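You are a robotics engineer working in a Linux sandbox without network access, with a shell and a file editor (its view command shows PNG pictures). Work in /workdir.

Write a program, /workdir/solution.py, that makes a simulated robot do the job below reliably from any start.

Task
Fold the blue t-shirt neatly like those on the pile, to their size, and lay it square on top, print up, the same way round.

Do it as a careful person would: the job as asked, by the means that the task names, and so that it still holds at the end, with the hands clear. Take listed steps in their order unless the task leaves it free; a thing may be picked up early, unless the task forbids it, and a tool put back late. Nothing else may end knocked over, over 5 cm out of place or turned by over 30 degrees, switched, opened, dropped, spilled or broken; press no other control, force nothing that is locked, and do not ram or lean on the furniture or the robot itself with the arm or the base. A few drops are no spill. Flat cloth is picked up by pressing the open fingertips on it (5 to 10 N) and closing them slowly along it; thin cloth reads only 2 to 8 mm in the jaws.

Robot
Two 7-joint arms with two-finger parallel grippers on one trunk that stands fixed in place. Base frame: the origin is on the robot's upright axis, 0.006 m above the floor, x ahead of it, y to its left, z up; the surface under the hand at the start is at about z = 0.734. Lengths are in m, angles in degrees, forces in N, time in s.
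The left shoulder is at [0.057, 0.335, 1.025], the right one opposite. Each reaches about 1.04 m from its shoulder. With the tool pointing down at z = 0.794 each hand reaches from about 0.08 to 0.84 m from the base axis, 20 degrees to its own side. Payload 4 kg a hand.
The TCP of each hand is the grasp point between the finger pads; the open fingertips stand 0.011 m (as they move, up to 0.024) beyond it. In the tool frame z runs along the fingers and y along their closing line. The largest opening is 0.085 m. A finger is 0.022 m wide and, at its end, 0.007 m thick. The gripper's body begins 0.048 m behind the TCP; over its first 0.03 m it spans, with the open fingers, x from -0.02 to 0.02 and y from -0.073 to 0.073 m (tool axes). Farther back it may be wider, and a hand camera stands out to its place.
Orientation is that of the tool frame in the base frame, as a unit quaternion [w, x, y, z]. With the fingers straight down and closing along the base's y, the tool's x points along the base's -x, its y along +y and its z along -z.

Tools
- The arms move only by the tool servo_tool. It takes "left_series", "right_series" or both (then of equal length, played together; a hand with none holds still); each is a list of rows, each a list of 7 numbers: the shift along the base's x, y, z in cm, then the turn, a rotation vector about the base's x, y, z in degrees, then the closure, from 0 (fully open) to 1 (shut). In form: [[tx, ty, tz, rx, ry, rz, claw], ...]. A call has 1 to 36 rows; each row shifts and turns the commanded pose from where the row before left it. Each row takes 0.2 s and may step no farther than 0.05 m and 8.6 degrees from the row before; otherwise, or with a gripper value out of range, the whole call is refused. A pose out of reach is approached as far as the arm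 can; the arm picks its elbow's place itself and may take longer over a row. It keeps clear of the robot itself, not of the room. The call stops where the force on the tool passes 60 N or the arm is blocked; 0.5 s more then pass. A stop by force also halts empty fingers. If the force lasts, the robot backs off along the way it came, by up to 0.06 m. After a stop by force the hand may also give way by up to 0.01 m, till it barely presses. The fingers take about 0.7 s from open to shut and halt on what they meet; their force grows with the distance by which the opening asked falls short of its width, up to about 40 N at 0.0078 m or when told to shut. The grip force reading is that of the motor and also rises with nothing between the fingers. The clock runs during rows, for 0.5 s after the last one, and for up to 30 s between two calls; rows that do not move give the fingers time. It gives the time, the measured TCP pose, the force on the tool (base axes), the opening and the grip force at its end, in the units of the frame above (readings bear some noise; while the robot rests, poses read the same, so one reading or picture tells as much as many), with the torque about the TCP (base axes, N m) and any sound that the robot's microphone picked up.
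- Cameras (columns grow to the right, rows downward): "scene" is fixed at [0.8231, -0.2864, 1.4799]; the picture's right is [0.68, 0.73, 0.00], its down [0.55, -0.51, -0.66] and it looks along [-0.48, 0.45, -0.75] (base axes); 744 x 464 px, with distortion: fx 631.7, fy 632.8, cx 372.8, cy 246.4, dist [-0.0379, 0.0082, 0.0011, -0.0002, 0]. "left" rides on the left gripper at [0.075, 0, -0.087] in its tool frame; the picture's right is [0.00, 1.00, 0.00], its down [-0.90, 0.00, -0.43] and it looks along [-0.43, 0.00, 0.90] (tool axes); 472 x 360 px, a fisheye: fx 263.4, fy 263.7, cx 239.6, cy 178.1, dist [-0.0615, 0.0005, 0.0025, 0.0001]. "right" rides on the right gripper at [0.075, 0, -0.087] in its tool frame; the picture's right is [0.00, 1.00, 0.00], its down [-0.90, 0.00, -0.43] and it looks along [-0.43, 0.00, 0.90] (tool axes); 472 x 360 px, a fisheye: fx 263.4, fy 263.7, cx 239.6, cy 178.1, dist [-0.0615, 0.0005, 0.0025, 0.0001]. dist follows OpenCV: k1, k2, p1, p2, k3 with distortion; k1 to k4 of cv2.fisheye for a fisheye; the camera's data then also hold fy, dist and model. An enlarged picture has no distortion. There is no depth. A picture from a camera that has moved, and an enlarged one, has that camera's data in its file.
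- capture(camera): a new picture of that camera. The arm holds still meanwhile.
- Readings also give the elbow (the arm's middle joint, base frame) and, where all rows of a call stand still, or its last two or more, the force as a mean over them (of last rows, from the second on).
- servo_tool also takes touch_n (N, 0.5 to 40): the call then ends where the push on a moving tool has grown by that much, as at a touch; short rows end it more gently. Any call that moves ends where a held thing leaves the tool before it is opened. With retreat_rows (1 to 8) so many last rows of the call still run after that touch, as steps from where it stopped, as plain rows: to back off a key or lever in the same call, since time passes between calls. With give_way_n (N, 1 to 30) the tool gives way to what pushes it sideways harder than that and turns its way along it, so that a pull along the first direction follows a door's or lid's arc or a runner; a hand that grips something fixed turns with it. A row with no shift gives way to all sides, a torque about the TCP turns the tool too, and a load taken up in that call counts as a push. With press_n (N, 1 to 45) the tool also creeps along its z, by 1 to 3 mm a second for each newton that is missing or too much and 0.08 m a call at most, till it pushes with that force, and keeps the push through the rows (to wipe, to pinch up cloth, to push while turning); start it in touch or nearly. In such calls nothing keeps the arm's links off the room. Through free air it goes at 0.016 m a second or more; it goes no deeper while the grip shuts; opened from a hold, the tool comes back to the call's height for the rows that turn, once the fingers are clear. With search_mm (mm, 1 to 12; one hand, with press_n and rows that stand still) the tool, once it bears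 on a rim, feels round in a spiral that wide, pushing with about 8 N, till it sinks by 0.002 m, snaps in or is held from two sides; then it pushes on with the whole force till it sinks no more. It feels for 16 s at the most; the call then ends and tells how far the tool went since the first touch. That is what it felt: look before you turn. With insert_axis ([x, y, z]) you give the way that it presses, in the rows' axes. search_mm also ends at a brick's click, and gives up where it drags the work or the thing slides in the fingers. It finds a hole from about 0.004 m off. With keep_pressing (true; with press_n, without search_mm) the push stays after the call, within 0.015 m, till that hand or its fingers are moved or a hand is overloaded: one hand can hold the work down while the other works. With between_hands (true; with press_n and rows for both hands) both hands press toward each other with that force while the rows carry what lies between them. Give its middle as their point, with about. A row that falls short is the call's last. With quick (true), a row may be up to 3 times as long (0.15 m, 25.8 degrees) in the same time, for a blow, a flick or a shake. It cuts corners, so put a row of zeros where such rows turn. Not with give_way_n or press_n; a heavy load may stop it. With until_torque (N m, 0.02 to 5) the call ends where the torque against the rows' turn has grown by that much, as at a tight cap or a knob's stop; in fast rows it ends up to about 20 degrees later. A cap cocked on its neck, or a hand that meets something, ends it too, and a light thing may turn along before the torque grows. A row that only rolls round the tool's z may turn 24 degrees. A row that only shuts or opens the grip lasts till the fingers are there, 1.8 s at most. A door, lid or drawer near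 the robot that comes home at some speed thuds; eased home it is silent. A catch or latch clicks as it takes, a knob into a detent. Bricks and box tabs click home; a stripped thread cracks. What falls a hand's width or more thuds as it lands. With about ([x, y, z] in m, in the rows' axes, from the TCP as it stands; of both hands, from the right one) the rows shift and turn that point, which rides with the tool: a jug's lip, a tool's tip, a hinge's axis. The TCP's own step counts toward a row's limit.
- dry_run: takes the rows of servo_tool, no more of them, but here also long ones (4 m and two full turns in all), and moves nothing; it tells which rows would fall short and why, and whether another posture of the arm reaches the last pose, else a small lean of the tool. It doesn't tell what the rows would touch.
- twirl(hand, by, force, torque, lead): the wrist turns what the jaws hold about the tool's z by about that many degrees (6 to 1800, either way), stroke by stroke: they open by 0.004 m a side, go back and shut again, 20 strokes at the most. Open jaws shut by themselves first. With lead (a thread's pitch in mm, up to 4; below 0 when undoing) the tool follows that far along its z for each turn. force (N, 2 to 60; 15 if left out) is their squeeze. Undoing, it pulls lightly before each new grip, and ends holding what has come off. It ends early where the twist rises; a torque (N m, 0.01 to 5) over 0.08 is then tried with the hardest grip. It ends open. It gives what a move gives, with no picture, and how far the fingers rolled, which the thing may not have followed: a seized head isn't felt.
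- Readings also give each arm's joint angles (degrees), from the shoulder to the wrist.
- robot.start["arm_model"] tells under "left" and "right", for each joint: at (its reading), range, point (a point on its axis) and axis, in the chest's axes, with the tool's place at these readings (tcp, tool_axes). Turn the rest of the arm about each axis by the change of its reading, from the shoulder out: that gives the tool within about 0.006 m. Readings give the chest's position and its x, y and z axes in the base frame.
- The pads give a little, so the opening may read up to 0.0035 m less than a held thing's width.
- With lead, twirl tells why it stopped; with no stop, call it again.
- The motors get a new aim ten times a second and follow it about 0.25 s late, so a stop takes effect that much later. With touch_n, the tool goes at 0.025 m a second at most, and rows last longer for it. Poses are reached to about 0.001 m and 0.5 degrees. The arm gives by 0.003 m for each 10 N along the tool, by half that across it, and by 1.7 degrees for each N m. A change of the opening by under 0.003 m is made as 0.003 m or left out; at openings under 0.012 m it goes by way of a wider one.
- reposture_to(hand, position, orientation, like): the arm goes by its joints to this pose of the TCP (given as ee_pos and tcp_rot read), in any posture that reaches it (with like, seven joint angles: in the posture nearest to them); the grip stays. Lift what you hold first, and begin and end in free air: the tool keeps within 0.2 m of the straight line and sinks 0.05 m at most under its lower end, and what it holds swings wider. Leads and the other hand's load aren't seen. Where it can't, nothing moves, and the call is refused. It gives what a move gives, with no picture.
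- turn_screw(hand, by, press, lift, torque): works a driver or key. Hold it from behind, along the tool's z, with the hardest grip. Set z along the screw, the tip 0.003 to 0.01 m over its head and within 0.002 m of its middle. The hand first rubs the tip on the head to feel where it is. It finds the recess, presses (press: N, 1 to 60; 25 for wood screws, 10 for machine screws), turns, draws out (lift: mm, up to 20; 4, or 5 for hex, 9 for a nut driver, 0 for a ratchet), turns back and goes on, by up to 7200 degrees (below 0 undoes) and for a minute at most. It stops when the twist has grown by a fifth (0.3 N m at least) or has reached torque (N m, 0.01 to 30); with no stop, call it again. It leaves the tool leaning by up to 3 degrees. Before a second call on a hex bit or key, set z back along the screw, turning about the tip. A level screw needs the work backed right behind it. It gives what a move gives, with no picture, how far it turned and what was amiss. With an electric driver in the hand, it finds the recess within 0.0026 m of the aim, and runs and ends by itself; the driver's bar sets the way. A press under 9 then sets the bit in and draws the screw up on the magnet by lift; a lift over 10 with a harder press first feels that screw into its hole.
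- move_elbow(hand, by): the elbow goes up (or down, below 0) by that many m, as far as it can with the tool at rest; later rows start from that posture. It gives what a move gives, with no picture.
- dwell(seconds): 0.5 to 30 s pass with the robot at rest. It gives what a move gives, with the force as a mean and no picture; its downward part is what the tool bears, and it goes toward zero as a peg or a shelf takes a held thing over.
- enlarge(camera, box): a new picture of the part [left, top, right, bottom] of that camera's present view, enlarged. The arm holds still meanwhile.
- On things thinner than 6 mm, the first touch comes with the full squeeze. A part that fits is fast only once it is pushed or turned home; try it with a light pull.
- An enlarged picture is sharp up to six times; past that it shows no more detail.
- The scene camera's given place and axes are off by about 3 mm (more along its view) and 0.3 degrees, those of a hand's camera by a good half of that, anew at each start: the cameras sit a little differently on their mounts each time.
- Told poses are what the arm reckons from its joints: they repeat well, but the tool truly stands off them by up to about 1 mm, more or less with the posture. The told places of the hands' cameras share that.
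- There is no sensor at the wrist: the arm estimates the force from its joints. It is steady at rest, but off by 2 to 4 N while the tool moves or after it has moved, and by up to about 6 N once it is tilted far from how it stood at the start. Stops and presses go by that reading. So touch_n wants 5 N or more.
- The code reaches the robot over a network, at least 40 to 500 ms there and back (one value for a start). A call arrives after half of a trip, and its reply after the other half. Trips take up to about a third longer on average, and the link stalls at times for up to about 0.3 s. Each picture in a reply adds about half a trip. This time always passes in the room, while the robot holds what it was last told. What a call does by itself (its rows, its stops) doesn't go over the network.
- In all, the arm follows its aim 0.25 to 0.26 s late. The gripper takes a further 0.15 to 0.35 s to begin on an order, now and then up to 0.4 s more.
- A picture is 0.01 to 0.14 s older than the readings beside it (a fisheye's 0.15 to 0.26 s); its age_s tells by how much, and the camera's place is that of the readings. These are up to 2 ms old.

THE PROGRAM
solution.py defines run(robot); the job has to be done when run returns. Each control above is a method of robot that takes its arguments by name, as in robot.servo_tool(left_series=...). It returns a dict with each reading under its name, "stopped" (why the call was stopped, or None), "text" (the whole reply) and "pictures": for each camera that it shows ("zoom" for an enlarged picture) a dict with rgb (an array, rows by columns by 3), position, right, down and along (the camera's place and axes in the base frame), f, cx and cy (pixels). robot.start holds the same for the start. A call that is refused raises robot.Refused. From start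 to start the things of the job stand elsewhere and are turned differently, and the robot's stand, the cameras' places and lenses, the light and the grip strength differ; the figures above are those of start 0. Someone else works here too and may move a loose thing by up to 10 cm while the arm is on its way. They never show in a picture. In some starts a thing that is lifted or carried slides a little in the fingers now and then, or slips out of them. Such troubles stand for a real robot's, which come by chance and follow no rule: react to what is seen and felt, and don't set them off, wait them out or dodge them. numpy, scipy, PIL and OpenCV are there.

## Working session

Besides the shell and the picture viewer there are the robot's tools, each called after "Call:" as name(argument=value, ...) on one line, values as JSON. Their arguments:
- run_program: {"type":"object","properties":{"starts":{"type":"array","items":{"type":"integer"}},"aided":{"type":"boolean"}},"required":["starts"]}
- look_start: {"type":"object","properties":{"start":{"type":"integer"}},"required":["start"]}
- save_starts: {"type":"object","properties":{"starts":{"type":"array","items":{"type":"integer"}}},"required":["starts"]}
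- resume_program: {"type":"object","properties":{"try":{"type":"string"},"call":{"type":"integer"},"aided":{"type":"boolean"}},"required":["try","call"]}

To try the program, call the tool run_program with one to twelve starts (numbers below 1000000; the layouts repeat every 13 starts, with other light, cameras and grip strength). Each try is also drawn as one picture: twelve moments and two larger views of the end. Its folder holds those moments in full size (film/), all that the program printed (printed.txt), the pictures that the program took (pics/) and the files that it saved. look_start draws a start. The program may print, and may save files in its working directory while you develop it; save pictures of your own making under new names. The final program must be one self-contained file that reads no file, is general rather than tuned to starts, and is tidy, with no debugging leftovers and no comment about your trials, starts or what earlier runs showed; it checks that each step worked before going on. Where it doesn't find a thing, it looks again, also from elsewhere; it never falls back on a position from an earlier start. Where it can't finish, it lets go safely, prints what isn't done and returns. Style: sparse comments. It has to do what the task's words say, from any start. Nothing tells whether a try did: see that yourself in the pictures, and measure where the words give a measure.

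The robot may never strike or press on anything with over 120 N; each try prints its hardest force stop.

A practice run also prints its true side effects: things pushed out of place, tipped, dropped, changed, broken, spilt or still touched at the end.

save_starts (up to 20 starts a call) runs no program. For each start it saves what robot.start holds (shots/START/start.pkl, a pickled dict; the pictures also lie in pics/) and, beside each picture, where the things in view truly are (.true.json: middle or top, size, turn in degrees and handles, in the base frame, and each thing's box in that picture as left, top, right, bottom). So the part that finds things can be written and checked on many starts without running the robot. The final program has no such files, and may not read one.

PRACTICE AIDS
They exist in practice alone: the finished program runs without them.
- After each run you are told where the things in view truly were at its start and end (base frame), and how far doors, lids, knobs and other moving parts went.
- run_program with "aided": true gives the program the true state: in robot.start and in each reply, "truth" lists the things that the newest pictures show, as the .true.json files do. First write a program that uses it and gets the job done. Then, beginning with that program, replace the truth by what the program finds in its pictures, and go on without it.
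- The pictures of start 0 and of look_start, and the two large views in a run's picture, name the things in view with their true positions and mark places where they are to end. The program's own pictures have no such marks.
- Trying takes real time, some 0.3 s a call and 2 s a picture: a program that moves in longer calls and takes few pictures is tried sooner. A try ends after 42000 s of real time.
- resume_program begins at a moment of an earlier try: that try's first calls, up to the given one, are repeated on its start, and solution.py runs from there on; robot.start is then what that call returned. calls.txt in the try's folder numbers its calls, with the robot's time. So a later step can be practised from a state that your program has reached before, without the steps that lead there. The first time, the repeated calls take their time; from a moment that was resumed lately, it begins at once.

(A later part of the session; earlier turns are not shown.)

Call:
run_program(starts=[0,1,2,3,4,5,6,7,8,9,10,11])

```text
start 0: the program ran to its end; ended at 61 s after 21 calls; force stops 0; side effects: none; picture: runs/004_start0/film.png
truly, at the start (base frame, m): blue t-shirt middle [0.675, 0.111, 0.76], its own corners (two of the hem, then the upper outer ends) [[0.691, 0.1, 0.735], [0.672, 0.165, 0.735], [0.66, 0.205, 0.739], [0.721, 0.024, 0.735]], the middle of its top edge [0.703, 0.223, 0.735], 24% lying open; folded blue t-shirt middle [0.559, -0.164, 0.765], turned -96.0 degrees; folded blue t-shirt middle [0.569, -0.164, 0.744], turned -99.0 degrees
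truly, at the end (base frame, m): blue t-shirt middle [0.675, 0.111, 0.76], its own corners (two of the hem, then the upper outer ends) [[0.691, 0.1, 0.735], [0.672, 0.165, 0.735], [0.66, 0.205, 0.739], [0.721, 0.024, 0.735]], the middle of its top edge [0.703, 0.223, 0.735], 24% lying open; folded blue t-shirt middle [0.559, -0.164, 0.765], turned -96.0 degrees; folded blue t-shirt middle [0.569, -0.164, 0.744], turned -99.0 degrees
09, 0.1885, 0.9471] F[-0.2, 0.7, 0.8] w0.0853 g0.0 R[0.467, -0.1981, 1.0371] F[0.0, -0.4, 1.0] w0.0853 g0.0 None []
    [30.1, 27.9, 13.9, 90.1, 1.6, 56.0, -49.6] [0.235, 0.2349, 1.3959] [5.8, 14.1, -10.9, 92.7, -2.1, 68.3, 45.1] [0.161, -0.325, 1.4329]
#14  t=38.1 real=25 L[0.5256, 0.183, 1.0] F[-0.2, 0.7, 0.1] w0.0853 g0.0 R[0.5957, -0.173, 1.0033] F[0.0, -1.1, -0.4] w0.0853 g0.2 None []
    [15.6, 21.1, -1.6, 89.7, -0.3, 61.2, 5.3] [0.2071, 0.2939, 1.418] [34.4, 34.3, 16.7, 69.9, 7.3, 73.8, -80.7] [0.2599, -0.1998, 1.371]
#15  t=40.5 real=27 L[0.5733, 0.174, 1.0358] F[-0.8, 0.7, 0.3] w0.0853 g0.1 R[0.4335, -0.1949, 1.0265] F[0.4, -1.4, 0.3] w0.0853 g0.1 None []
    [7.9, 29.2, -10.8, 70.4, 0.9, 76.1, 44.7] [0.2629, 0.3066, 1.393] [27.2, 12.9, 8.7, 95.6, -1.3, 70.9, -56.5] [0.1469, -0.2921, 1.4351]
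#16  t=43.2 real=28 L[0.4888, 0.1709, 0.9402] F[0.1, 0.4, 0.9] w0.0853 g0.1 R[0.5478, -0.1703, 1.0427] F[0.1, -1.4, 0.3] w0.0853 g0.0 None []
    [27.5, 22.6, 6.9, 99.3, 0.8, 53.1, -33.4] [0.206, 0.26, 1.4128] [22.1, 27.5, 5.8, 70.9, -1.5, 80.3, -35.6] [0.2431, -0.2621, 1.3981]
#17  t=46.1 real=30 L[0.5385, 0.2417, 0.9831] F[-0.3, 0.5, 2.0] w0.0853 g0.2 R[0.4938, -0.2114, 1.0506] F[1.1, -1.2, 0.6] w0.0853 g0.0 None []
    [31.2, 26.3, 22.2, 86.6, 0.1, 66.1, -74.6] [0.2242, 0.238, 1.4012] [1.1, 15.8, -11.5, 88.3, -4.7, 70.0, 52.7] [0.173, -0.333, 1.4301]
#18  t=49.7 real=32 L[0.5674, 0.2001, 0.9939] F[-0.5, 0.7, 0.9] w0.0853 g0.1 R[0.5615, -0.2204, 1.041] F[0.2, 0.8, -0.1] w0.0853 g0.1 None []
    [28.0, 28.6, 15.2, 79.5, -0.1, 68.1, -54.9] [0.2419, 0.2399, 1.393] [28.5, 25.2, 12.9, 77.0, 8.3, 73.6, -73.5] [0.221, -0.2491, 1.405]
#19  t=53.2 real=35 L[0.6039, 0.2461, 0.9322] F[-1.2, -1.0, 1.9] w0.0853 g0.0 R[0.6108, -0.1648, 1.047] F[0.9, -0.4, -0.2] w0.0853 g0.0 None []
    [32.3, 34.2, 22.3, 86.2, 6.2, 53.6, -68.4] [0.2649, 0.2081, 1.372] [0.3, 29.5, -17.8, 70.9, -1.7, 68.0, 40.6] [0.265, -0.3349, 1.3921]
#20  t=57.0 real=37 L[0.5045, 0.1722, 1.0264] F[-0.3, 0.3, 0.4] w0.0853 g0.1 R[0.5192, -0.1948, 1.0405] F[-0.6, -2.4, 0.4] w0.0853 g0.0 None []
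    [36.4, 23.0, 20.0, 82.3, -2.3, 74.6, -76.5] [0.1981, 0.2358, 1.4109] [34.5, 23.4, 13.4, 80.0, 9.7, 76.5, -88.8] [0.2019, -0.239, 1.41]
#21  t=61.0 real=39 L[0.5353, 0.1537, 1.0174] F[-0.9, 0.9, 0.5] w0.0853 g0.1 R[0.5125, -0.2424, 0.9384] F[0.0, -2.1, 0.8] w0.0853 g0.1 None []
    [6.9, 22.6, -8.3, 85.9, -10.2, 63.3, 57.1] [0.2197, 0.316, 1.4142] [1.1, 26.4, -13.1, 93.9, 5.6, 59.1, 31.9] [0.2459, -0.332, 1.4022]

start 1: the program ran to its end; ended at 51 s after 21 calls; force stops 0; side effects: none; picture: runs/004_start1/film.png
truly, at the start (base frame, m): blue t-shirt middle [0.441, -0.018, 0.773], its own corners (two of the hem, then the upper outer ends) [[0.459, -0.025, 0.749], [0.426, 0.033, 0.749], [0.405, 0.069, 0.753], [0.506, -0.093, 0.748]], the middle of its top edge [0.443, 0.097, 0.749], 24% lying open; folded blue t-shirt middle [0.444, -0.384, 0.779], turned -92.0 degrees; folded blue t-shirt middle [0.455, -0.381, 0.758], turned -95.0 degrees
truly, at the end (base frame, m): blue t-shirt middle [0.441, -0.018, 0.773], its own corners (two of the hem, then the upper outer ends) [[0.459, -0.025, 0.749], [0.426, 0.033, 0.749], [0.405, 0.069, 0.753], [0.506, -0.093, 0.748]], the middle of its top edge [0.443, 0.097, 0.749], 24% lying open; folded blue t-shirt middle [0.444, -0.384, 0.779], turned -92.0 degrees; folded blue t-shirt middle [0.455, -0.381, 0.758], turned -95.0 degrees
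, 1.0043] F[1.1, 0.7, 2.0] w0.0853 g0.1 R[0.6016, -0.1543, 0.9929] F[-1.6, -1.6, 2.1] w0.0853 g0.0 None []
    [24.6, 22.1, -4.2, 88.3, 14.4, 65.5, -72.7] [0.2049, 0.2689, 1.415] [16.4, 37.3, -3.2, 63.3, 2.2, 78.3, -25.1] [0.3059, -0.263, 1.36]
#14  t=35.8 real=24 L[0.5419, 0.2356, 1.0018] F[-0.2, -0.5, 0.3] w0.0853 g0.1 R[0.5113, -0.2006, 1.0201] F[0.9, 0.4, 1.1] w0.0853 g0.1 None []
    [-10.5, 19.0, -22.4, 96.1, 0.6, 51.3, 23.3] [0.191, 0.3601, 1.423] [34.1, 20.0, 10.9, 89.4, 13.3, 66.9, -77.9] [0.1831, -0.253, 1.4201]
#15  t=39.0 real=26 L[0.5497, 0.2292, 0.9518] F[0.9, -0.3, 2.8] w0.0853 g0.0 R[0.4178, -0.2355, 1.0333] F[0.1, 0.2, 0.2] w0.0853 g0.1 None []
    [12.5, 28.9, -1.4, 86.1, 4.3, 62.9, -58.0] [0.2599, 0.291, 1.3931] [8.9, 4.8, -0.1, 104.9, -7.4, 63.5, 46.8] [0.095, -0.3299, 1.444]
#16  t=40.4 real=27 L[0.4598, 0.1507, 1.008] F[0.7, 0.6, -0.6] w0.0853 g0.0 R[0.4632, -0.1716, 1.0069] F[-1.9, -0.7, 1.9] w0.0853 g0.0 None []
    [32.4, 14.7, -3.1, 99.3, 18.9, 60.3, -74.9] [0.1529, 0.2769, 1.4319] [13.2, 8.4, -2.2, 108.4, -11.2, 46.9, 33.5] [0.1212, -0.3211, 1.4409]
#17  t=42.2 real=28 L[0.4337, 0.1987, 1.037] F[0.3, 1.2, 0.2] w0.0853 g0.1 R[0.4047, -0.2179, 1.0397] F[-0.1, 1.3, 0.5] w0.0853 g0.1 None []
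    [15.0, 5.4, -6.3, 103.9, 3.1, 59.4, -11.4] [0.0989, 0.325, 1.444] [8.5, -1.8, 0.0, 112.5, -13.3, 55.4, 43.4] [0.0479, -0.3372, 1.4449]
#18  t=44.6 real=29 L[0.5457, 0.1737, 1.0226] F[-1.6, 0.2, 0.3] w0.0853 g0.0 R[0.4143, -0.2325, 0.9494] F[-1.6, 1.2, 1.1] w0.0853 g0.0 None []
    [5.9, 19.0, -10.1, 90.6, -4.4, 55.8, 27.3] [0.1959, 0.3221, 1.4229] [17.6, 11.2, -0.6, 113.8, 4.8, 49.9, -38.8] [0.1398, -0.3101, 1.438]
#19  t=46.1 real=30 L[0.5518, 0.1684, 0.9769] F[-1.5, 0.4, 0.6] w0.0853 g0.1 R[0.4927, -0.1595, 1.0065] F[-1.3, 0.7, 0.5] w0.0853 g0.0 None []
    [6.8, 30.3, -14.4, 80.2, 3.6, 67.2, 48.5] [0.2699, 0.3111, 1.3892] [26.9, 16.3, -1.4, 96.6, 12.4, 57.4, -50.7] [0.168, -0.281, 1.4289]
#20  t=48.9 real=32 L[0.5444, 0.192, 1.0354] F[-0.1, -0.3, -0.2] w0.0853 g0.0 R[0.4751, -0.205, 0.9539] F[-1.1, 0.6, 1.7] w0.0853 g0.1 None []
    [27.9, 18.4, 8.0, 88.6, 8.7, 60.7, -42.3] [0.1811, 0.272, 1.424] [-1.3, 21.8, -20.4, 99.3, 4.0, 57.1, 50.0] [0.214, -0.3392, 1.4161]
#21  t=50.7 real=33 L[0.4563, 0.1578, 0.96] F[1.8, -0.1, 0.8] w0.0853 g0.0 R[0.4272, -0.188, 0.9806] F[-1.1, 0.5, 0.7] w0.0853 g0.0 None []
    [41.0, 18.3, 10.6, 103.4, 12.4, 54.0, -75.3] [0.1639, 0.247, 1.4241] [9.7, 10.1, -12.6, 109.4, 2.3, 51.5, -0.5] [0.132, -0.3231, 1.4391]

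start 2: the program ran to its end; ended at 64 s after 22 calls; force stops 0; side effects: none; picture: runs/004_start2/film.png
truly, at the start (base frame, m): blue t-shirt middle [0.603, -0.016, 0.765], its own corners (two of the hem, then the upper outer ends) [[0.618, -0.027, 0.74], [0.603, 0.038, 0.74], [0.593, 0.079, 0.744], [0.644, -0.106, 0.74]], the middle of its top edge [0.637, 0.094, 0.741], 24% lying open; folded blue t-shirt middle [0.52, -0.366, 0.77], turned -96.0 degrees; folded blue t-shirt middle [0.53, -0.364, 0.749], turned -99.0 degrees
truly, at the end (base frame, m): blue t-shirt middle [0.603, -0.016, 0.765], its own corners (two of the hem, then the upper outer ends) [[0.618, -0.027, 0.74], [0.603, 0.038, 0.74], [0.593, 0.079, 0.744], [0.644, -0.106, 0.74]], the middle of its top edge [0.637, 0.094, 0.741], 24% lying open; folded blue t-shirt middle [0.52, -0.366, 0.77], turned -96.0 degrees; folded blue t-shirt middle [0.53, -0.364, 0.749], turned -99.0 degrees
0.2126, 1.0302] F[-0.1, -3.6, 0.0] w0.0852 g0.0 R[0.4755, -0.2026, 0.9558] F[-0.6, 0.7, 1.3] w0.0852 g0.0 None []
    [20.0, 24.4, 9.2, 79.9, -1.1, 62.8, -11.8] [0.226, 0.2749, 1.408] [11.6, 22.2, -8.2, 96.5, 4.5, 61.2, -77.0] [0.216, -0.3029, 1.4149]
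#15  t=42.3 real=28 L[0.5544, 0.1953, 1.0386] F[2.1, -2.7, -0.7] w0.0852 g0.0 R[0.6137, -0.2091, 1.0214] F[0.0, -0.5, -0.3] w0.0852 g0.1 None []
    [33.1, 26.3, 22.1, 75.6, -2.8, 75.5, -59.4] [0.2209, 0.2318, 1.4009] [5.2, 35.2, -15.4, 63.3, 10.8, 79.2, -32.3] [0.301, -0.3138, 1.3702]
#16  t=45.7 real=30 L[0.4377, 0.168, 1.0021] F[2.2, -1.4, 0.0] w0.0852 g0.0 R[0.5837, -0.1594, 0.9834] F[-0.1, -0.6, 0.8] w0.0852 g0.1 None []
    [21.8, 16.3, -1.8, 95.7, 0.8, 67.7, 30.6] [0.1712, 0.2909, 1.429] [10.2, 28.8, -16.9, 82.9, 16.3, 59.0, -33.2] [0.2591, -0.3, 1.3939]
#17  t=48.2 real=31 L[0.5104, 0.2444, 1.0197] F[-0.2, -1.4, 1.2] w0.0852 g0.1 R[0.5114, -0.2467, 0.9576] F[-1.1, -0.2, 1.0] w0.0852 g0.1 None []
    [23.2, 14.1, 12.2, 96.6, 1.4, 58.2, -23.1] [0.1579, 0.294, 1.4319] [-14.1, 21.3, -29.8, 102.0, 10.5, 48.8, 7.4] [0.2041, -0.3731, 1.4179]
#18  t=51.3 real=33 L[0.409, 0.1785, 1.042] F[1.3, -3.3, -0.5] w0.0852 g0.1 R[0.4653, -0.1515, 1.0288] F[-0.2, 0.6, 0.4] w0.0852 g0.1 None []
    [33.8, 10.5, 12.2, 95.7, -1.7, 73.9, -61.0] [0.128, 0.2909, 1.438] [15.6, 19.9, -12.4, 85.8, 5.4, 74.5, -83.7] [0.1978, -0.2972, 1.421]
#19  t=54.6 real=35 L[0.6159, 0.1952, 0.9669] F[0.0, -2.6, -0.7] w0.0852 g0.1 R[0.4815, -0.2019, 0.9313] F[0.4, -0.8, 0.8] w0.0852 g0.0 None []
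    [7.3, 36.1, -5.2, 71.1, -3.2, 68.4, 52.6] [0.306, 0.3042, 1.365] [10.5, 24.2, -12.3, 99.0, 10.5, 56.3, -76.6] [0.23, -0.3041, 1.409]
#20  t=56.9 real=36 L[0.4962, 0.1801, 1.0048] F[0.3, -2.8, 0.9] w0.0852 g0.0 R[0.6114, -0.1556, 0.9552] F[0.1, 0.0, 1.7] w0.0852 g0.2 None []
    [15.9, 11.4, -0.2, 104.9, -5.7, 45.7, 17.0] [0.141, 0.3118, 1.4369] [3.8, 32.8, -24.5, 84.3, 21.6, 51.8, -25.4] [0.286, -0.3209, 1.3799]
#21  t=59.4 real=38 L[0.4139, 0.1669, 0.9842] F[0.7, -1.7, -2.0] w0.0852 g0.0 R[0.591, -0.2304, 0.936] F[-0.1, 1.7, -0.3] w0.0852 g0.2 None []
    [50.7, 8.7, 16.0, 112.5, 16.6, 50.9, -68.4] [0.1061, 0.2831, 1.4401] [-22.6, 41.3, -48.2, 83.1, 22.9, 60.1, 41.0] [0.31, -0.4421, 1.344]
#22 repo t=63.5 real=40 L[0.4141, 0.1671, 0.9844] F[0.6, -1.8, -1.7] w0.0852 g0.1 R[0.5001, -0.2196, 1.0999] F[-0.1, -0.9, 1.2] w0.0852 g0.1 None []
   want [ 19.   3.   0.  99.  10.  55. -23.] 5.742579222429577e-05 got [14.5, 2.9, -5.0, 99.0, 10.1, 54.6, -23.5]

start 3: the program ran to its end; ended at 49 s after 21 calls; force stops 0; side effects: none; picture: runs/004_start3/film.png
truly, at the start (base frame, m): blue t-shirt middle [0.636, 0.013, 0.772], its own corners (two of the hem, then the upper outer ends) [[0.654, 0.005, 0.747], [0.624, 0.065, 0.747], [0.604, 0.102, 0.751], [0.697, -0.065, 0.747]], the middle of its top edge [0.644, 0.128, 0.747], 24% lying open; folded blue t-shirt middle [0.563, -0.295, 0.777], turned -69.0 degrees; folded blue t-shirt middle [0.57, -0.291, 0.756], turned -71.0 degrees
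truly, at the end (base frame, m): blue t-shirt middle [0.636, 0.013, 0.772], its own corners (two of the hem, then the upper outer ends) [[0.654, 0.005, 0.747], [0.624, 0.065, 0.747], [0.604, 0.102, 0.751], [0.697, -0.065, 0.747]], the middle of its top edge [0.644, 0.128, 0.747], 24% lying open; folded blue t-shirt middle [0.563, -0.295, 0.777], turned -69.0 degrees; folded blue t-shirt middle [0.57, -0.291, 0.756], turned -71.0 degrees
1.0085] F[0.0, 0.2, 0.4] w0.0851 g0.0 R[0.5397, -0.1794, 1.019] F[0.8, -1.6, 0.5] w0.0851 g0.1 None []
    [25.3, 21.8, 1.1, 86.5, 3.7, 71.8, -86.2] [0.2029, 0.2679, 1.416] [14.5, 24.8, -3.0, 79.9, -0.1, 71.1, 14.0] [0.2322, -0.291, 1.4069]
#14  t=33.8 real=22 L[0.5834, 0.2168, 1.0125] F[-0.6, -1.0, -1.3] w0.0851 g0.1 R[0.5667, -0.2382, 0.9417] F[1.3, -0.7, -1.2] w0.0851 g0.0 None []
    [16.6, 29.4, 0.5, 74.0, 7.4, 72.7, -62.8] [0.26, 0.2761, 1.3909] [2.2, 29.3, -7.6, 88.3, -1.4, 56.7, 41.1] [0.2651, -0.3281, 1.392]
#15  t=36.3 real=24 L[0.5047, 0.1636, 1.0136] F[0.8, -0.7, 0.8] w0.0851 g0.0 R[0.4612, -0.2063, 0.9783] F[0.0, 1.3, -0.1] w0.0851 g0.1 None []
    [2.6, 14.2, -19.6, 100.2, 2.9, 49.0, 6.6] [0.1609, 0.3308, 1.4331] [17.0, 16.1, -0.3, 100.8, 0.5, 58.9, -1.6] [0.1731, -0.3012, 1.4292]
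#16  t=38.3 real=25 L[0.44, 0.2252, 1.0208] F[0.8, -1.1, -1.1] w0.0851 g0.1 R[0.4448, -0.2352, 0.9498] F[1.2, 0.4, 1.5] w0.0851 g0.1 None []
    [9.9, 3.3, -13.1, 111.4, 13.1, 50.1, -39.0] [0.0831, 0.3319, 1.4448] [-3.8, 14.6, -10.9, 110.8, -10.8, 48.9, 65.3] [0.164, -0.342, 1.432]
#17  t=41.6 real=28 L[0.5335, 0.247, 1.024] F[0.1, -0.8, 0.1] w0.0851 g0.0 R[0.4814, -0.1579, 0.9525] F[-0.2, -1.5, 0.4] w0.0851 g0.0 None []
    [6.4, 24.8, -6.2, 79.0, 3.6, 76.3, -53.2] [0.235, 0.3159, 1.4068] [55.9, 23.1, 31.5, 101.6, 5.0, 51.8, -70.5] [0.1591, -0.1949, 1.411]
#18  t=44.0 real=29 L[0.4283, 0.1798, 0.9899] F[-0.1, -0.3, 0.1] w0.0851 g0.1 R[0.5556, -0.1716, 0.9958] F[0.4, 1.0, 0.8] w0.0851 g0.1 None []
    [32.6, 14.0, -5.6, 104.9, 24.0, 61.9, -99.0] [0.1478, 0.2801, 1.4332] [22.4, 30.3, 8.3, 75.1, -4.5, 74.2, 15.1] [0.2591, -0.2539, 1.3879]
#19  t=45.4 real=30 L[0.5498, 0.1871, 1.0003] F[-0.7, -0.1, -1.1] w0.0851 g0.1 R[0.5155, -0.2057, 0.9539] F[1.8, -0.9, 1.5] w0.0851 g0.0 None []
    [14.0, 23.9, -11.5, 86.8, 16.3, 62.1, -54.3] [0.225, 0.294, 1.41] [27.4, 25.4, 17.3, 92.4, -7.7, 60.9, -9.1] [0.224, -0.2509, 1.4039]
#20  t=47.1 real=31 L[0.5055, 0.2038, 1.023] F[0.8, 0.8, 0.4] w0.0851 g0.0 R[0.5162, -0.1698, 1.0194] F[1.3, 0.3, 0.3] w0.0851 g0.1 None []
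    [1.1, 23.6, -22.1, 82.8, 9.2, 74.7, -9.0] [0.226, 0.333, 1.4111] [36.9, 21.3, 21.4, 86.7, -3.9, 67.1, -31.4] [0.1872, -0.2418, 1.4161]
#21  t=48.7 real=32 L[0.6002, 0.1892, 0.9712] F[-0.5, -0.3, -1.0] w0.0851 g0.0 R[0.4204, -0.2047, 1.0395] F[1.7, 0.1, 1.2] w0.0851 g0.1 None []
    [0.9, 32.3, -21.7, 79.8, 12.6, 60.6, -2.6] [0.2831, 0.3319, 1.3819] [38.4, 0.5, 17.0, 109.4, 3.9, 55.4, -14.5] [0.0681, -0.331, 1.446]

start 4: the program ran to its end; ended at 59 s after 21 calls; force stops 0; side effects: none; picture: runs/004_start4/film.png
truly, at the start (base frame, m): blue t-shirt middle [0.605, 0.076, 0.769], its own corners (two of the hem, then the upper outer ends) [[0.622, 0.07, 0.745], [0.587, 0.126, 0.745], [0.565, 0.162, 0.749], [0.672, 0.004, 0.745]], the middle of its top edge [0.602, 0.191, 0.745], 24% lying open; folded blue t-shirt middle [0.579, -0.268, 0.775], turned -117.0 degrees; folded blue t-shirt middle [0.588, -0.265, 0.754], turned -119.0 degrees
truly, at the end (base frame, m): blue t-shirt middle [0.605, 0.076, 0.769], its own corners (two of the hem, then the upper outer ends) [[0.622, 0.07, 0.745], [0.587, 0.126, 0.745], [0.565, 0.162, 0.749], [0.672, 0.004, 0.745]], the middle of its top edge [0.602, 0.191, 0.745], 24% lying open; folded blue t-shirt middle [0.579, -0.268, 0.775], turned -117.0 degrees; folded blue t-shirt middle [0.588, -0.265, 0.754], turned -119.0 degrees
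 -0.3] w0.0853 g0.2 R[0.6047, -0.1984, 1.011] F[-1.9, -2.3, 1.3] w0.0853 g0.0 None []
    [21.7, 18.7, 8.4, 84.6, -0.5, 71.7, -25.3] [0.1881, 0.285, 1.4228] [23.5, 33.4, 17.5, 68.0, -9.0, 75.9, -10.4] [0.2757, -0.2421, 1.3751]
#14  t=39.3 real=26 L[0.5519, 0.2269, 0.9508] F[-0.1, -0.1, 0.7] w0.0853 g0.1 R[0.4365, -0.1722, 1.0453] F[0.2, -2.7, -1.3] w0.0853 g0.1 None []
    [15.3, 25.9, 4.3, 91.6, -1.0, 55.3, -5.3] [0.2391, 0.2861, 1.4031] [23.7, 9.5, 5.1, 96.7, -5.5, 67.5, 37.2] [0.1259, -0.3069, 1.4398]
#15  t=41.4 real=27 L[0.5634, 0.1557, 1.0404] F[-1.5, -1.0, 0.1] w0.0853 g0.0 R[0.4622, -0.1876, 0.9721] F[-0.4, -2.2, 1.0] w0.0853 g0.1 None []
    [29.0, 21.0, 8.1, 83.9, 5.0, 60.9, -29.1] [0.195, 0.2611, 1.417] [17.3, 16.6, 3.7, 101.9, -9.4, 56.7, 57.1] [0.1769, -0.2989, 1.4281]
#16  t=43.4 real=28 L[0.5099, 0.2448, 1.0387] F[-0.7, -1.4, 1.3] w0.0853 g0.0 R[0.5771, -0.1606, 0.9771] F[-1.5, -0.6, -1.0] w0.0853 g0.2 None []
    [3.4, 17.2, -9.2, 87.9, 2.4, 69.0, 2.1] [0.1839, 0.3278, 1.4271] [14.2, 25.7, 4.7, 89.4, -18.1, 52.8, 52.1] [0.2391, -0.2901, 1.404]
#17  t=45.5 real=30 L[0.4515, 0.1578, 1.0242] F[-0.7, -0.4, 0.4] w0.0853 g0.1 R[0.5109, -0.157, 1.0148] F[1.2, -1.5, 1.6] w0.0853 g0.2 None []
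    [20.7, 15.4, -6.8, 92.9, 5.5, 68.4, -46.2] [0.1659, 0.2958, 1.431] [40.2, 16.3, 21.2, 95.9, -1.8, 54.9, -16.2] [0.1558, -0.2569, 1.428]
#18  t=48.0 real=31 L[0.4188, 0.2142, 0.9748] F[0.0, -0.4, 0.2] w0.0853 g0.1 R[0.5402, -0.2066, 1.0032] F[-1.2, -2.9, 1.1] w0.0853 g0.2 None []
    [12.9, 10.1, -7.8, 110.0, 4.7, 54.0, -23.3] [0.132, 0.3191, 1.4391] [38.9, 29.0, 36.1, 80.7, -13.5, 74.0, -64.0] [0.2259, -0.205, 1.391]
#19  t=51.9 real=34 L[0.4157, 0.1888, 0.9876] F[-0.7, -0.6, 0.6] w0.0853 g0.1 R[0.5059, -0.2007, 1.0017] F[-1.1, 0.7, -0.2] w0.0853 g0.2 None []
    [1.3, 7.3, -15.1, 112.3, -8.1, 50.1, 42.8] [0.1119, 0.3339, 1.442] [15.4, 18.1, 7.4, 94.5, -13.3, 61.0, 58.2] [0.188, -0.3001, 1.4247]
#20  t=56.1 real=36 L[0.4193, 0.1655, 1.0132] F[-0.8, -0.4, -0.5] w0.0853 g0.1 R[0.5134, -0.1877, 1.0182] F[0.2, -1.0, -1.7] w0.0853 g0.0 None []
    [10.6, 4.7, -14.7, 110.3, 1.4, 50.3, -0.8] [0.0929, 0.3288, 1.4441] [41.4, 23.7, 31.1, 84.8, -7.6, 71.7, -55.1] [0.1931, -0.221, 1.409]
#21  t=58.5 real=38 L[0.4647, 0.1923, 1.0391] F[-1.1, -0.1, 0.1] w0.0853 g0.0 R[0.5387, -0.1511, 0.9646] F[2.7, -1.9, 0.4] w0.0853 g0.1 None []
    [24.4, 13.4, -7.2, 95.1, 19.2, 68.1, -82.2] [0.1499, 0.2949, 1.4339] [39.4, 21.5, 19.9, 99.7, -0.7, 43.3, -21.2] [0.1841, -0.2352, 1.416]

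start 5: the program ran to its end; ended at 57 s after 21 calls; force stops 0; side effects: none; picture: runs/004_start5/film.png
truly, at the start (base frame, m): blue t-shirt middle [0.525, 0.005, 0.766], its own corners (two of the hem, then the upper outer ends) [[0.542, -0.004, 0.741], [0.516, 0.058, 0.741], [0.5, 0.097, 0.745], [0.581, -0.077, 0.741]], the middle of its top edge [0.541, 0.119, 0.741], 24% lying open; folded blue t-shirt middle [0.418, -0.421, 0.771], turned -87.0 degrees; folded blue t-shirt middle [0.431, -0.411, 0.75], turned -90.0 degrees
truly, at the end (base frame, m): blue t-shirt middle [0.525, 0.005, 0.766], its own corners (two of the hem, then the upper outer ends) [[0.542, -0.004, 0.741], [0.516, 0.058, 0.741], [0.5, 0.097, 0.745], [0.581, -0.077, 0.741]], the middle of its top edge [0.541, 0.119, 0.741], 24% lying open; folded blue t-shirt middle [0.418, -0.421, 0.771], turned -87.0 degrees; folded blue t-shirt middle [0.431, -0.411, 0.75], turned -90.0 degrees
-1.2] w0.0852 g0.0 R[0.4715, -0.2306, 0.9672] F[-2.0, -0.3, 0.1] w0.0852 g0.0 None []
    [27.7, 29.4, 12.2, 78.0, -5.8, 69.5, -6.5] [0.246, 0.2379, 1.3911] [14.1, 17.6, -11.8, 103.2, 20.5, 57.2, -85.3] [0.184, -0.3048, 1.426]
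#14  t=39.2 real=26 L[0.4991, 0.229, 0.9578] F[-0.3, 1.5, -1.3] w0.0852 g0.1 R[0.5113, -0.2003, 0.9582] F[-0.8, 0.4, 2.7] w0.0852 g0.1 None []
    [13.1, 14.5, 3.9, 109.8, -8.1, 40.3, 21.0] [0.1641, 0.3109, 1.4321] [23.6, 27.5, -6.3, 90.5, 23.2, 66.5, -107.4] [0.24, -0.257, 1.3979]
#15  t=43.1 real=28 L[0.4182, 0.2349, 0.9751] F[0.5, 1.1, -1.1] w0.0852 g0.0 R[0.6062, -0.2061, 0.9582] F[-1.3, -0.4, 1.0] w0.0852 g0.1 None []
    [38.7, 12.4, 21.0, 107.7, 4.3, 59.5, -83.6] [0.1361, 0.2769, 1.4351] [-14.6, 35.7, -40.9, 84.2, 22.9, 55.5, 4.8] [0.293, -0.3981, 1.369]
#16  t=45.0 real=29 L[0.5511, 0.1969, 0.9558] F[-1.8, 1.2, 1.1] w0.0852 g0.1 R[0.5522, -0.2132, 0.976] F[-2.9, 0.4, 0.9] w0.0852 g0.1 None []
    [21.6, 30.2, 9.6, 83.2, -4.3, 65.5, -31.3] [0.2592, 0.2569, 1.388] [-12.9, 33.9, -42.2, 82.4, 22.4, 68.9, 10.7] [0.2839, -0.3878, 1.3761]
#17  t=46.2 real=30 L[0.4857, 0.2298, 0.977] F[-1.2, 1.0, -0.5] w0.0852 g0.0 R[0.6073, -0.2493, 1.0152] F[-1.1, 0.2, 1.0] w0.0852 g0.1 None []
    [33.8, 15.9, 18.2, 103.3, 4.7, 53.0, -49.0] [0.1598, 0.27, 1.4289] [-12.8, 38.8, -41.0, 65.5, 23.2, 81.0, 19.2] [0.3119, -0.3938, 1.355]
#18  t=49.9 real=32 L[0.5567, 0.2339, 0.9776] F[-2.0, 1.6, -1.4] w0.0852 g0.0 R[0.6105, -0.1813, 0.9787] F[-2.5, -0.2, 0.9] w0.0852 g0.1 None []
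    [20.9, 23.7, 11.5, 90.5, -1.7, 57.1, -17.2] [0.2211, 0.2739, 1.4101] [14.0, 39.2, -11.0, 63.9, 15.6, 78.4, -96.0] [0.3179, -0.2711, 1.3521]
#19  t=52.2 real=34 L[0.5384, 0.2435, 1.0415] F[0.5, 2.0, -1.4] w0.0852 g0.0 R[0.4397, -0.2329, 0.949] F[-1.5, 0.8, 0.7] w0.0852 g0.1 None []
    [9.0, 12.1, 3.1, 97.0, -8.1, 52.4, 21.9] [0.1481, 0.3213, 1.4362] [-8.5, 19.4, -30.1, 105.4, 12.2, 56.9, -39.6] [0.1939, -0.356, 1.4232]
#20  t=54.6 real=35 L[0.589, 0.2324, 0.947] F[-0.7, 2.5, -0.9] w0.0852 g0.0 R[0.5093, -0.2046, 0.9428] F[-2.3, 1.3, 0.6] w0.0852 g0.1 None []
    [17.3, 31.9, 10.3, 82.2, -4.9, 61.2, -10.3] [0.2751, 0.2689, 1.381] [-16.6, 31.2, -45.4, 95.3, 22.6, 58.4, 16.3] [0.263, -0.3981, 1.387]
#21  t=56.8 real=36 L[0.4986, 0.1558, 0.9304] F[0.4, 2.4, -0.6] w0.0852 g0.0 R[0.6044, -0.2392, 0.988] F[-1.4, 0.7, 1.5] w0.0852 g0.1 None []
    [16.8, 24.6, -4.4, 98.1, -0.8, 51.1, 22.7] [0.229, 0.285, 1.407] [-4.3, 29.3, -25.2, 83.0, 20.1, 59.1, -32.2] [0.2628, -0.3509, 1.3929]

start 6: the program ran to its end; ended at 57 s after 21 calls; force stops 0; side effects: none; picture: runs/004_start6/film.png
truly, at the start (base frame, m): blue t-shirt middle [0.589, -0.128, 0.765], its own corners (two of the hem, then the upper outer ends) [[0.602, -0.142, 0.741], [0.598, -0.075, 0.741], [0.595, -0.033, 0.745], [0.614, -0.223, 0.74]], the middle of its top edge [0.641, -0.025, 0.741], 24% lying open; folded blue t-shirt middle [0.52, -0.376, 0.771], turned -87.0 degrees; folded blue t-shirt middle [0.532, -0.367, 0.75], turned -90.0 degrees
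truly, at the end (base frame, m): blue t-shirt middle [0.589, -0.128, 0.765], its own corners (two of the hem, then the upper outer ends) [[0.602, -0.142, 0.741], [0.598, -0.075, 0.741], [0.595, -0.033, 0.745], [0.614, -0.223, 0.74]], the middle of its top edge [0.641, -0.025, 0.741], 24% lying open; folded blue t-shirt middle [0.52, -0.376, 0.771], turned -87.0 degrees; folded blue t-shirt middle [0.532, -0.367, 0.75], turned -90.0 degrees
 F[-1.2, -0.1, 0.2] w0.0851 g0.2 R[0.5196, -0.2476, 0.9626] F[0.8, -0.6, -0.4] w0.0851 g0.1 None []
    [32.7, 26.6, 14.7, 85.6, 2.7, 66.1, -74.9] [0.2231, 0.232, 1.4001] [-0.3, 22.8, -9.4, 94.8, -2.0, 57.6, 48.2] [0.222, -0.3357, 1.413]
#14  t=38.0 real=25 L[0.4685, 0.2386, 0.9387] F[-1.6, -1.1, 0.5] w0.0851 g0.0 R[0.5965, -0.1574, 0.9599] F[0.3, -0.8, 0.1] w0.0851 g0.1 None []
    [37.6, 19.1, 17.7, 108.1, 13.1, 49.4, -80.7] [0.1739, 0.2491, 1.4219] [12.9, 32.8, -4.7, 78.4, -1.0, 60.8, 22.2] [0.2829, -0.284, 1.3789]
#15  t=41.1 real=27 L[0.4013, 0.2194, 1.0257] F[-0.4, -0.6, 0.6] w0.0851 g0.0 R[0.4552, -0.2325, 0.94] F[0.4, -0.4, 0.5] w0.0851 g0.0 None []
    [35.4, 8.4, 17.4, 101.7, 0.6, 70.1, -84.4] [0.115, 0.298, 1.441] [31.6, 16.7, 16.0, 109.2, 3.0, 49.1, -50.2] [0.1671, -0.2709, 1.4271]
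#16  t=44.2 real=29 L[0.4927, 0.2041, 1.0346] F[-1.4, -1.3, 0.7] w0.0851 g0.1 R[0.5312, -0.1713, 0.985] F[0.7, -0.9, -0.7] w0.0851 g0.2 None []
    [30.9, 13.2, 11.4, 95.1, 6.2, 62.0, -41.3] [0.1471, 0.285, 1.4339] [1.4, 22.6, -10.4, 93.3, -13.9, 55.5, 65.0] [0.2209, -0.3321, 1.414]
#17  t=47.2 real=30 L[0.5675, 0.203, 1.0338] F[-0.1, -0.7, 2.3] w0.0851 g0.0 R[0.5146, -0.1704, 0.9983] F[2.0, -0.9, 1.1] w0.0851 g0.0 None []
    [23.6, 25.3, 11.1, 76.9, -0.6, 71.5, -32.1] [0.2279, 0.2629, 1.4051] [39.8, 19.5, 17.1, 94.6, 7.9, 56.8, -54.3] [0.1732, -0.2431, 1.4211]
#18  t=50.0 real=32 L[0.5823, 0.2491, 1.0315] F[-1.7, -0.1, -0.4] w0.0851 g0.0 R[0.5778, -0.2375, 0.9882] F[0.9, 0.3, 1.0] w0.0851 g0.1 None []
    [-3.9, 25.9, -8.1, 77.8, -9.6, 69.3, 61.7] [0.242, 0.3479, 1.404] [17.8, 24.9, 9.6, 86.6, -2.2, 58.5, -11.8] [0.231, -0.281, 1.4061]
#19  t=52.0 real=34 L[0.4329, 0.2453, 1.0483] F[-0.3, -1.5, -0.6] w0.0851 g0.0 R[0.4445, -0.1581, 1.0185] F[1.7, -0.6, -0.9] w0.0851 g0.1 None []
    [-0.9, -0.8, -6.5, 110.3, -10.8, 53.8, 32.6] [0.053, 0.335, 1.446] [19.6, 14.5, -4.1, 95.1, -0.4, 66.5, 21.0] [0.1611, -0.3001, 1.432]
#20  t=53.9 real=35 L[0.6104, 0.1893, 0.9524] F[-2.0, 0.3, 0.7] w0.0851 g0.1 R[0.5704, -0.1781, 1.013] F[1.1, 0.2, -0.5] w0.0851 g0.0 None []
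    [11.5, 38.0, -4.4, 69.8, 2.2, 70.3, 12.0] [0.3149, 0.2839, 1.3569] [21.5, 30.4, 7.8, 71.8, -3.1, 75.8, -19.6] [0.2599, -0.257, 1.387]
#21  t=56.9 real=37 L[0.5296, 0.2479, 0.9525] F[-0.6, -2.2, 0.8] w0.0851 g0.0 R[0.5269, -0.1675, 1.0483] F[1.5, -1.7, 1.4] w0.0851 g0.0 None []
    [23.9, 27.4, 19.2, 89.6, -7.3, 63.8, -68.5] [0.2411, 0.256, 1.3972] [25.9, 14.0, 5.4, 92.5, 3.3, 56.6, -15.3] [0.155, -0.29, 1.433]

start 7: the program ran to its end; ended at 57 s after 21 calls; force stops 0; side effects: none; picture: runs/004_start7/film.png
truly, at the start (base frame, m): blue t-shirt middle [0.629, 0.029, 0.763], its own corners (two of the hem, then the upper outer ends) [[0.642, 0.015, 0.739], [0.638, 0.082, 0.739], [0.634, 0.124, 0.743], [0.656, -0.066, 0.738]], the middle of its top edge [0.68, 0.132, 0.739], 24% lying open; folded blue t-shirt middle [0.611, -0.261, 0.769], turned -114.0 degrees; folded blue t-shirt middle [0.621, -0.258, 0.748], turned -117.0 degrees
truly, at the end (base frame, m): blue t-shirt middle [0.629, 0.029, 0.763], its own corners (two of the hem, then the upper outer ends) [[0.642, 0.015, 0.739], [0.638, 0.082, 0.739], [0.634, 0.124, 0.743], [0.656, -0.066, 0.738]], the middle of its top edge [0.68, 0.132, 0.739], 24% lying open; folded blue t-shirt middle [0.611, -0.261, 0.769], turned -114.0 degrees; folded blue t-shirt middle [0.621, -0.258, 0.748], turned -117.0 degrees
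 0.1755, 0.9316] F[0.0, 1.7, -2.0] w0.0852 g0.0 R[0.4438, -0.1876, 0.9303] F[-1.0, -1.0, 0.8] w0.0852 g0.0 None []
    [15.3, 21.7, 1.2, 104.0, -10.5, 43.1, 35.9] [0.2119, 0.2941, 1.4159] [10.5, 19.6, -11.2, 106.4, 3.1, 51.2, 23.5] [0.199, -0.3101, 1.422]
#14  t=38.7 real=25 L[0.4595, 0.2371, 0.9914] F[1.7, 2.1, -0.5] w0.0852 g0.1 R[0.5635, -0.1583, 0.9942] F[0.7, -0.8, 0.8] w0.0852 g0.0 None []
    [46.7, 15.0, 31.0, 103.0, 5.0, 59.2, -67.9] [0.141, 0.2531, 1.43] [23.6, 21.9, 2.2, 91.5, 6.3, 50.7, -24.1] [0.206, -0.2719, 1.415]
#15  t=41.6 real=27 L[0.4796, 0.2105, 0.9373] F[1.1, 3.1, -0.4] w0.0852 g0.1 R[0.4325, -0.2312, 0.9764] F[-2.3, -0.1, -0.1] w0.0852 g0.2 None []
    [25.1, 19.5, 12.5, 105.1, -5.9, 49.4, 5.8] [0.191, 0.275, 1.4209] [-6.4, 11.5, -15.3, 109.2, -8.7, 53.7, 63.7] [0.141, -0.345, 1.4369]
#16  t=44.2 real=28 L[0.5323, 0.2143, 1.0112] F[0.6, 3.7, -1.9] w0.0852 g0.1 R[0.4521, -0.1915, 0.9408] F[-1.6, -0.4, -0.2] w0.0852 g0.0 None []
    [13.5, 20.9, 4.5, 87.8, -7.7, 64.8, 42.6] [0.2079, 0.2999, 1.418] [6.4, 19.9, -14.0, 103.9, 2.2, 53.7, 44.7] [0.2019, -0.32, 1.4209]
#17  t=47.0 real=30 L[0.5482, 0.1792, 1.0347] F[-0.6, 3.6, 0.9] w0.0852 g0.1 R[0.5862, -0.2443, 1.0391] F[-0.7, 0.0, -1.1] w0.0852 g0.1 None []
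    [31.3, 27.4, 21.9, 74.1, -8.5, 78.1, -33.0] [0.2301, 0.233, 1.3969] [9.7, 29.4, 1.2, 68.4, -0.7, 79.4, 1.1] [0.2649, -0.3001, 1.3909]
#18  t=49.6 real=32 L[0.4422, 0.2438, 0.9963] F[3.2, 2.4, 0.3] w0.0852 g0.0 R[0.5414, -0.208, 0.975] F[-0.8, 0.6, 0.3] w0.0852 g0.1 None []
    [6.6, 5.4, 3.6, 113.7, -16.1, 48.4, 50.7] [0.0998, 0.3309, 1.444] [19.2, 25.4, 5.8, 87.3, -0.5, 62.6, -26.4] [0.233, -0.275, 1.4049]
#19  t=51.9 real=33 L[0.4086, 0.237, 0.9854] F[3.0, 2.3, 0.2] w0.0852 g0.0 R[0.5654, -0.1523, 0.9749] F[-0.2, 1.1, 0.2] w0.0852 g0.1 None []
    [25.9, 7.0, 10.5, 111.4, 0.8, 55.9, -22.3] [0.109, 0.3119, 1.442] [30.4, 34.4, 17.7, 73.0, -7.8, 74.1, -79.2] [0.2688, -0.2139, 1.371]
#20  t=54.1 real=35 L[0.6124, 0.2169, 0.9812] F[-0.9, 2.4, -0.2] w0.0852 g0.2 R[0.476, -0.209, 1.0122] F[-0.8, -0.2, 0.7] w0.0852 g0.2 None []
    [21.5, 26.3, 10.6, 87.4, 0.3, 49.9, -16.0] [0.2369, 0.2657, 1.4011] [28.9, 13.0, 10.0, 99.2, 5.0, 59.5, -41.7] [0.1469, -0.2881, 1.434]
#21  t=56.6 real=36 L[0.568, 0.2406, 0.9482] F[1.9, 0.3, 1.9] w0.0852 g0.0 R[0.566, -0.2315, 0.9464] F[0.5, 1.0, 0.3] w0.0852 g0.1 None []
    [23.1, 33.2, 22.1, 81.0, -12.7, 68.1, -60.6] [0.276, 0.2439, 1.376] [21.8, 23.9, 9.2, 98.2, 4.8, 43.7, -28.6] [0.2209, -0.271, 1.409]

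start 8: the program ran to its end; ended at 58 s after 21 calls; force stops 0; side effects: none; picture: runs/004_start8/film.png
truly, at the start (base frame, m): blue t-shirt middle [0.67, 0.009, 0.76], its own corners (two of the hem, then the upper outer ends) [[0.686, -0.001, 0.736], [0.664, 0.063, 0.736], [0.65, 0.102, 0.74], [0.72, -0.076, 0.735]], the middle of its top edge [0.693, 0.122, 0.736], 24% lying open; folded blue t-shirt middle [0.663, -0.336, 0.766], turned -80.0 degrees; folded blue t-shirt middle [0.674, -0.324, 0.744], turned -82.0 degrees
truly, at the end (base frame, m): blue t-shirt middle [0.67, 0.009, 0.76], its own corners (two of the hem, then the upper outer ends) [[0.686, -0.001, 0.736], [0.664, 0.063, 0.736], [0.65, 0.102, 0.74], [0.72, -0.076, 0.735]], the middle of its top edge [0.693, 0.122, 0.736], 24% lying open; folded blue t-shirt middle [0.663, -0.336, 0.766], turned -80.0 degrees; folded blue t-shirt middle [0.674, -0.324, 0.744], turned -82.0 degrees
2, -0.1, 0.4] w0.0852 g0.0 R[0.4804, -0.1963, 1.0161] F[-1.3, -0.6, -1.0] w0.0852 g0.1 None []
    [8.9, 30.2, -14.5, 86.0, 8.0, 62.7, -1.2] [0.269, 0.303, 1.389] [0.2, 21.0, -24.0, 88.3, 8.3, 71.6, 26.1] [0.2081, -0.336, 1.4191]
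#14  t=39.5 real=26 L[0.6108, 0.2217, 1.0486] F[-1.1, -0.7, 0.5] w0.0852 g0.0 R[0.5102, -0.2242, 0.9678] F[0.0, 0.2, -0.3] w0.0852 g0.0 None []
    [-3.4, 33.2, -22.4, 63.3, 7.6, 79.6, 37.3] [0.288, 0.3499, 1.3781] [7.9, 21.9, -9.2, 94.8, 6.6, 58.7, -26.7] [0.2159, -0.3141, 1.415]
#15  t=42.6 real=28 L[0.4989, 0.2012, 0.9985] F[0.3, -0.6, 0.1] w0.0852 g0.0 R[0.5387, -0.1601, 1.0026] F[-0.4, 0.1, -1.2] w0.0852 g0.1 None []
    [16.0, 20.4, -3.6, 90.7, 5.3, 65.8, -50.1] [0.2021, 0.2949, 1.4188] [13.5, 27.6, -10.3, 78.9, 6.1, 71.2, -29.6] [0.25, -0.2901, 1.3979]
#16  t=44.6 real=29 L[0.4556, 0.1558, 0.9742] F[0.5, -0.1, 0.0] w0.0852 g0.0 R[0.4157, -0.221, 0.969] F[0.2, -1.0, -0.8] w0.0852 g0.1 None []
    [14.1, 15.3, -13.8, 104.1, 7.6, 51.8, -17.6] [0.1681, 0.3091, 1.4309] [26.7, 7.8, -3.4, 116.8, 21.8, 48.4, -74.4] [0.1129, -0.3089, 1.4419]
#17  t=46.5 real=30 L[0.5326, 0.2165, 0.9936] F[-0.9, -1.5, -0.1] w0.0852 g0.0 R[0.4409, -0.1848, 0.9503] F[-1.3, -0.9, -0.5] w0.0852 g0.0 None []
    [-0.7, 26.1, -19.7, 84.5, 7.5, 68.1, 20.1] [0.2431, 0.3379, 1.4041] [21.8, 10.2, -7.6, 118.7, 19.8, 36.4, -46.5] [0.1301, -0.3081, 1.4391]
#18  t=49.8 real=32 L[0.562, 0.1805, 0.9673] F[-0.6, 0.2, -0.1] w0.0852 g0.1 R[0.5344, -0.1756, 0.9847] F[-0.5, -1.1, -1.5] w0.0852 g0.1 None []
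    [30.8, 27.2, 5.9, 89.3, 18.0, 56.7, -74.4] [0.2281, 0.236, 1.3991] [23.6, 26.4, 1.0, 84.2, 8.5, 66.6, -73.9] [0.234, -0.26, 1.4022]
#19  t=51.5 real=33 L[0.5964, 0.1708, 0.9833] F[0.0, -1.2, 0.9] w0.0852 g0.2 R[0.5392, -0.1943, 1.0083] F[-0.4, -0.9, -1.0] w0.0852 g0.0 None []
    [22.5, 27.1, -1.1, 85.9, 16.0, 53.7, -50.0] [0.239, 0.2622, 1.3991] [13.5, 26.6, -4.8, 79.0, 3.8, 73.1, -47.5] [0.2438, -0.2908, 1.4009]
#20  t=54.1 real=34 L[0.5824, 0.1969, 1.0404] F[-0.8, 0.1, -0.8] w0.0852 g0.0 R[0.5132, -0.2215, 1.0492] F[-0.3, -0.1, -1.3] w0.0852 g0.1 None []
    [4.0, 33.8, -19.6, 62.8, 10.6, 84.8, 22.3] [0.292, 0.319, 1.3759] [3.1, 21.3, -15.0, 80.3, 5.6, 77.1, 1.0] [0.211, -0.3269, 1.417]
#21  t=57.4 real=36 L[0.5225, 0.1887, 0.952] F[-1.1, 0.0, 0.8] w0.0852 g0.1 R[0.5781, -0.2101, 1.0119] F[-1.1, -0.7, -0.6] w0.0852 g0.0 None []
    [27.4, 25.0, 3.1, 94.3, 14.4, 56.4, -77.0] [0.2211, 0.2529, 1.4059] [1.9, 29.9, -17.7, 74.5, 8.5, 72.2, 6.7] [0.268, -0.329, 1.391]

start 9: the program ran to its end; ended at 51 s after 21 calls; force stops 0; side effects: none; picture: runs/004_start9/film.png
truly, at the start (base frame, m): blue t-shirt middle [0.622, 0.173, 0.77], its own corners (two of the hem, then the upper outer ends) [[0.641, 0.175, 0.745], [0.583, 0.21, 0.745], [0.547, 0.231, 0.749], [0.715, 0.14, 0.745]], the middle of its top edge [0.567, 0.273, 0.745], 24% lying open; folded blue t-shirt middle [0.616, -0.202, 0.775], turned -84.0 degrees; folded blue t-shirt middle [0.625, -0.198, 0.754], turned -86.0 degrees
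truly, at the end (base frame, m): blue t-shirt middle [0.622, 0.173, 0.77], its own corners (two of the hem, then the upper outer ends) [[0.641, 0.175, 0.745], [0.583, 0.21, 0.745], [0.547, 0.231, 0.749], [0.715, 0.14, 0.745]], the middle of its top edge [0.567, 0.273, 0.745], 24% lying open; folded blue t-shirt middle [0.616, -0.202, 0.775], turned -84.0 degrees; folded blue t-shirt middle [0.625, -0.198, 0.754], turned -86.0 degrees
F[-0.6, 0.1, -1.5] w0.0853 g0.2 R[0.4134, -0.1625, 1.0462] F[1.7, -1.5, -0.3] w0.0853 g0.0 None []
    [27.9, 19.3, 13.2, 94.7, -1.0, 64.2, -55.8] [0.186, 0.2692, 1.4221] [23.7, 11.5, -5.9, 93.8, 5.6, 74.0, -82.5] [0.1379, -0.3009, 1.437]
#14  t=34.1 real=23 L[0.4829, 0.2132, 1.0241] F[-0.1, 0.6, -1.2] w0.0853 g0.0 R[0.5685, -0.1818, 0.9524] F[-0.9, 0.7, -0.3] w0.0853 g0.2 None []
    [0.9, 11.6, -4.7, 100.8, -16.4, 57.6, 61.2] [0.1441, 0.334, 1.437] [4.7, 28.0, -17.7, 90.5, 12.0, 51.6, -12.4] [0.2562, -0.3201, 1.3971]
#15  t=37.1 real=25 L[0.4584, 0.1673, 1.0213] F[-0.2, 1.3, -1.4] w0.0853 g0.1 R[0.4482, -0.2223, 0.9395] F[1.5, 0.3, 0.1] w0.0853 g0.0 None []
    [50.9, 11.7, 23.8, 101.2, 9.1, 58.3, -56.6] [0.12, 0.266, 1.4358] [20.5, 19.5, 3.1, 103.9, 3.2, 56.8, -88.6] [0.194, -0.286, 1.4211]
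#16  t=39.1 real=26 L[0.5719, 0.2029, 1.0039] F[0.4, -1.4, -1.7] w0.0853 g0.0 R[0.4714, -0.2218, 0.931] F[-0.1, -0.2, 0.7] w0.0853 g0.1 None []
    [31.3, 24.3, 20.5, 85.9, -3.1, 59.6, -24.8] [0.213, 0.2439, 1.4069] [8.7, 22.6, -8.7, 101.2, 4.9, 55.6, -36.4] [0.2199, -0.3109, 1.4139]
#17  t=40.6 real=27 L[0.4274, 0.241, 1.0023] F[0.3, -0.3, -1.9] w0.0853 g0.0 R[0.5262, -0.2301, 1.0046] F[0.6, -0.7, 0.8] w0.0853 g0.1 None []
    [45.6, 8.4, 26.9, 108.0, 7.9, 58.7, -63.8] [0.109, 0.2879, 1.4408] [4.2, 18.2, -12.0, 94.1, 7.1, 57.5, -17.2] [0.1899, -0.326, 1.425]
#18  t=43.0 real=29 L[0.5258, 0.1837, 1.0099] F[0.1, 1.9, -1.8] w0.0853 g0.2 R[0.5062, -0.2244, 1.0137] F[1.6, 0.5, -0.5] w0.0853 g0.1 None []
    [31.3, 17.7, 17.9, 94.1, -5.9, 56.3, 1.1] [0.1739, 0.2671, 1.425] [26.4, 21.3, 3.6, 88.3, 15.6, 70.6, -93.0] [0.2001, -0.2669, 1.417]
#19  t=45.2 real=30 L[0.5966, 0.1834, 1.0185] F[0.6, -0.2, -0.7] w0.0853 g0.0 R[0.4276, -0.2227, 1.0309] F[0.9, -0.8, 0.8] w0.0853 g0.1 None []
    [37.9, 34.2, 32.5, 69.0, -8.8, 76.0, -57.8] [0.2529, 0.1879, 1.3709] [14.6, 9.5, -4.3, 99.1, 3.7, 68.5, -46.3] [0.128, -0.318, 1.4399]
#20  t=48.3 real=32 L[0.5692, 0.2011, 0.9319] F[-1.1, -0.4, -1.1] w0.0853 g0.1 R[0.5294, -0.206, 0.9919] F[-0.5, 0.0, 0.3] w0.0853 g0.1 None []
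    [16.3, 32.1, 5.7, 84.4, -6.1, 60.1, 34.0] [0.277, 0.2721, 1.3809] [14.2, 22.6, -5.6, 89.1, 8.6, 62.7, -45.4] [0.217, -0.2959, 1.414]
#21  t=50.9 real=34 L[0.5101, 0.2072, 0.999] F[0.1, -0.1, -2.2] w0.0853 g0.1 R[0.5639, -0.1988, 1.0478] F[0.9, 0.0, 0.0] w0.0853 g0.0 None []
    [51.1, 17.3, 32.9, 101.0, 7.6, 51.5, -54.7] [0.1461, 0.2341, 1.4249] [27.8, 25.6, 4.1, 76.1, 17.2, 74.5, -80.4] [0.2241, -0.2501, 1.4041]

start 10: the program ran to its end; ended at 48 s after 21 calls; force stops 0; side effects: none; picture: runs/004_start10/film.png
truly, at the start (base frame, m): blue t-shirt middle [0.626, -0.236, 0.773], its own corners (two of the hem, then the upper outer ends) [[0.644, -0.235, 0.749], [0.59, -0.197, 0.749], [0.555, -0.173, 0.753], [0.716, -0.276, 0.749]], the middle of its top edge [0.578, -0.132, 0.749], 24% lying open
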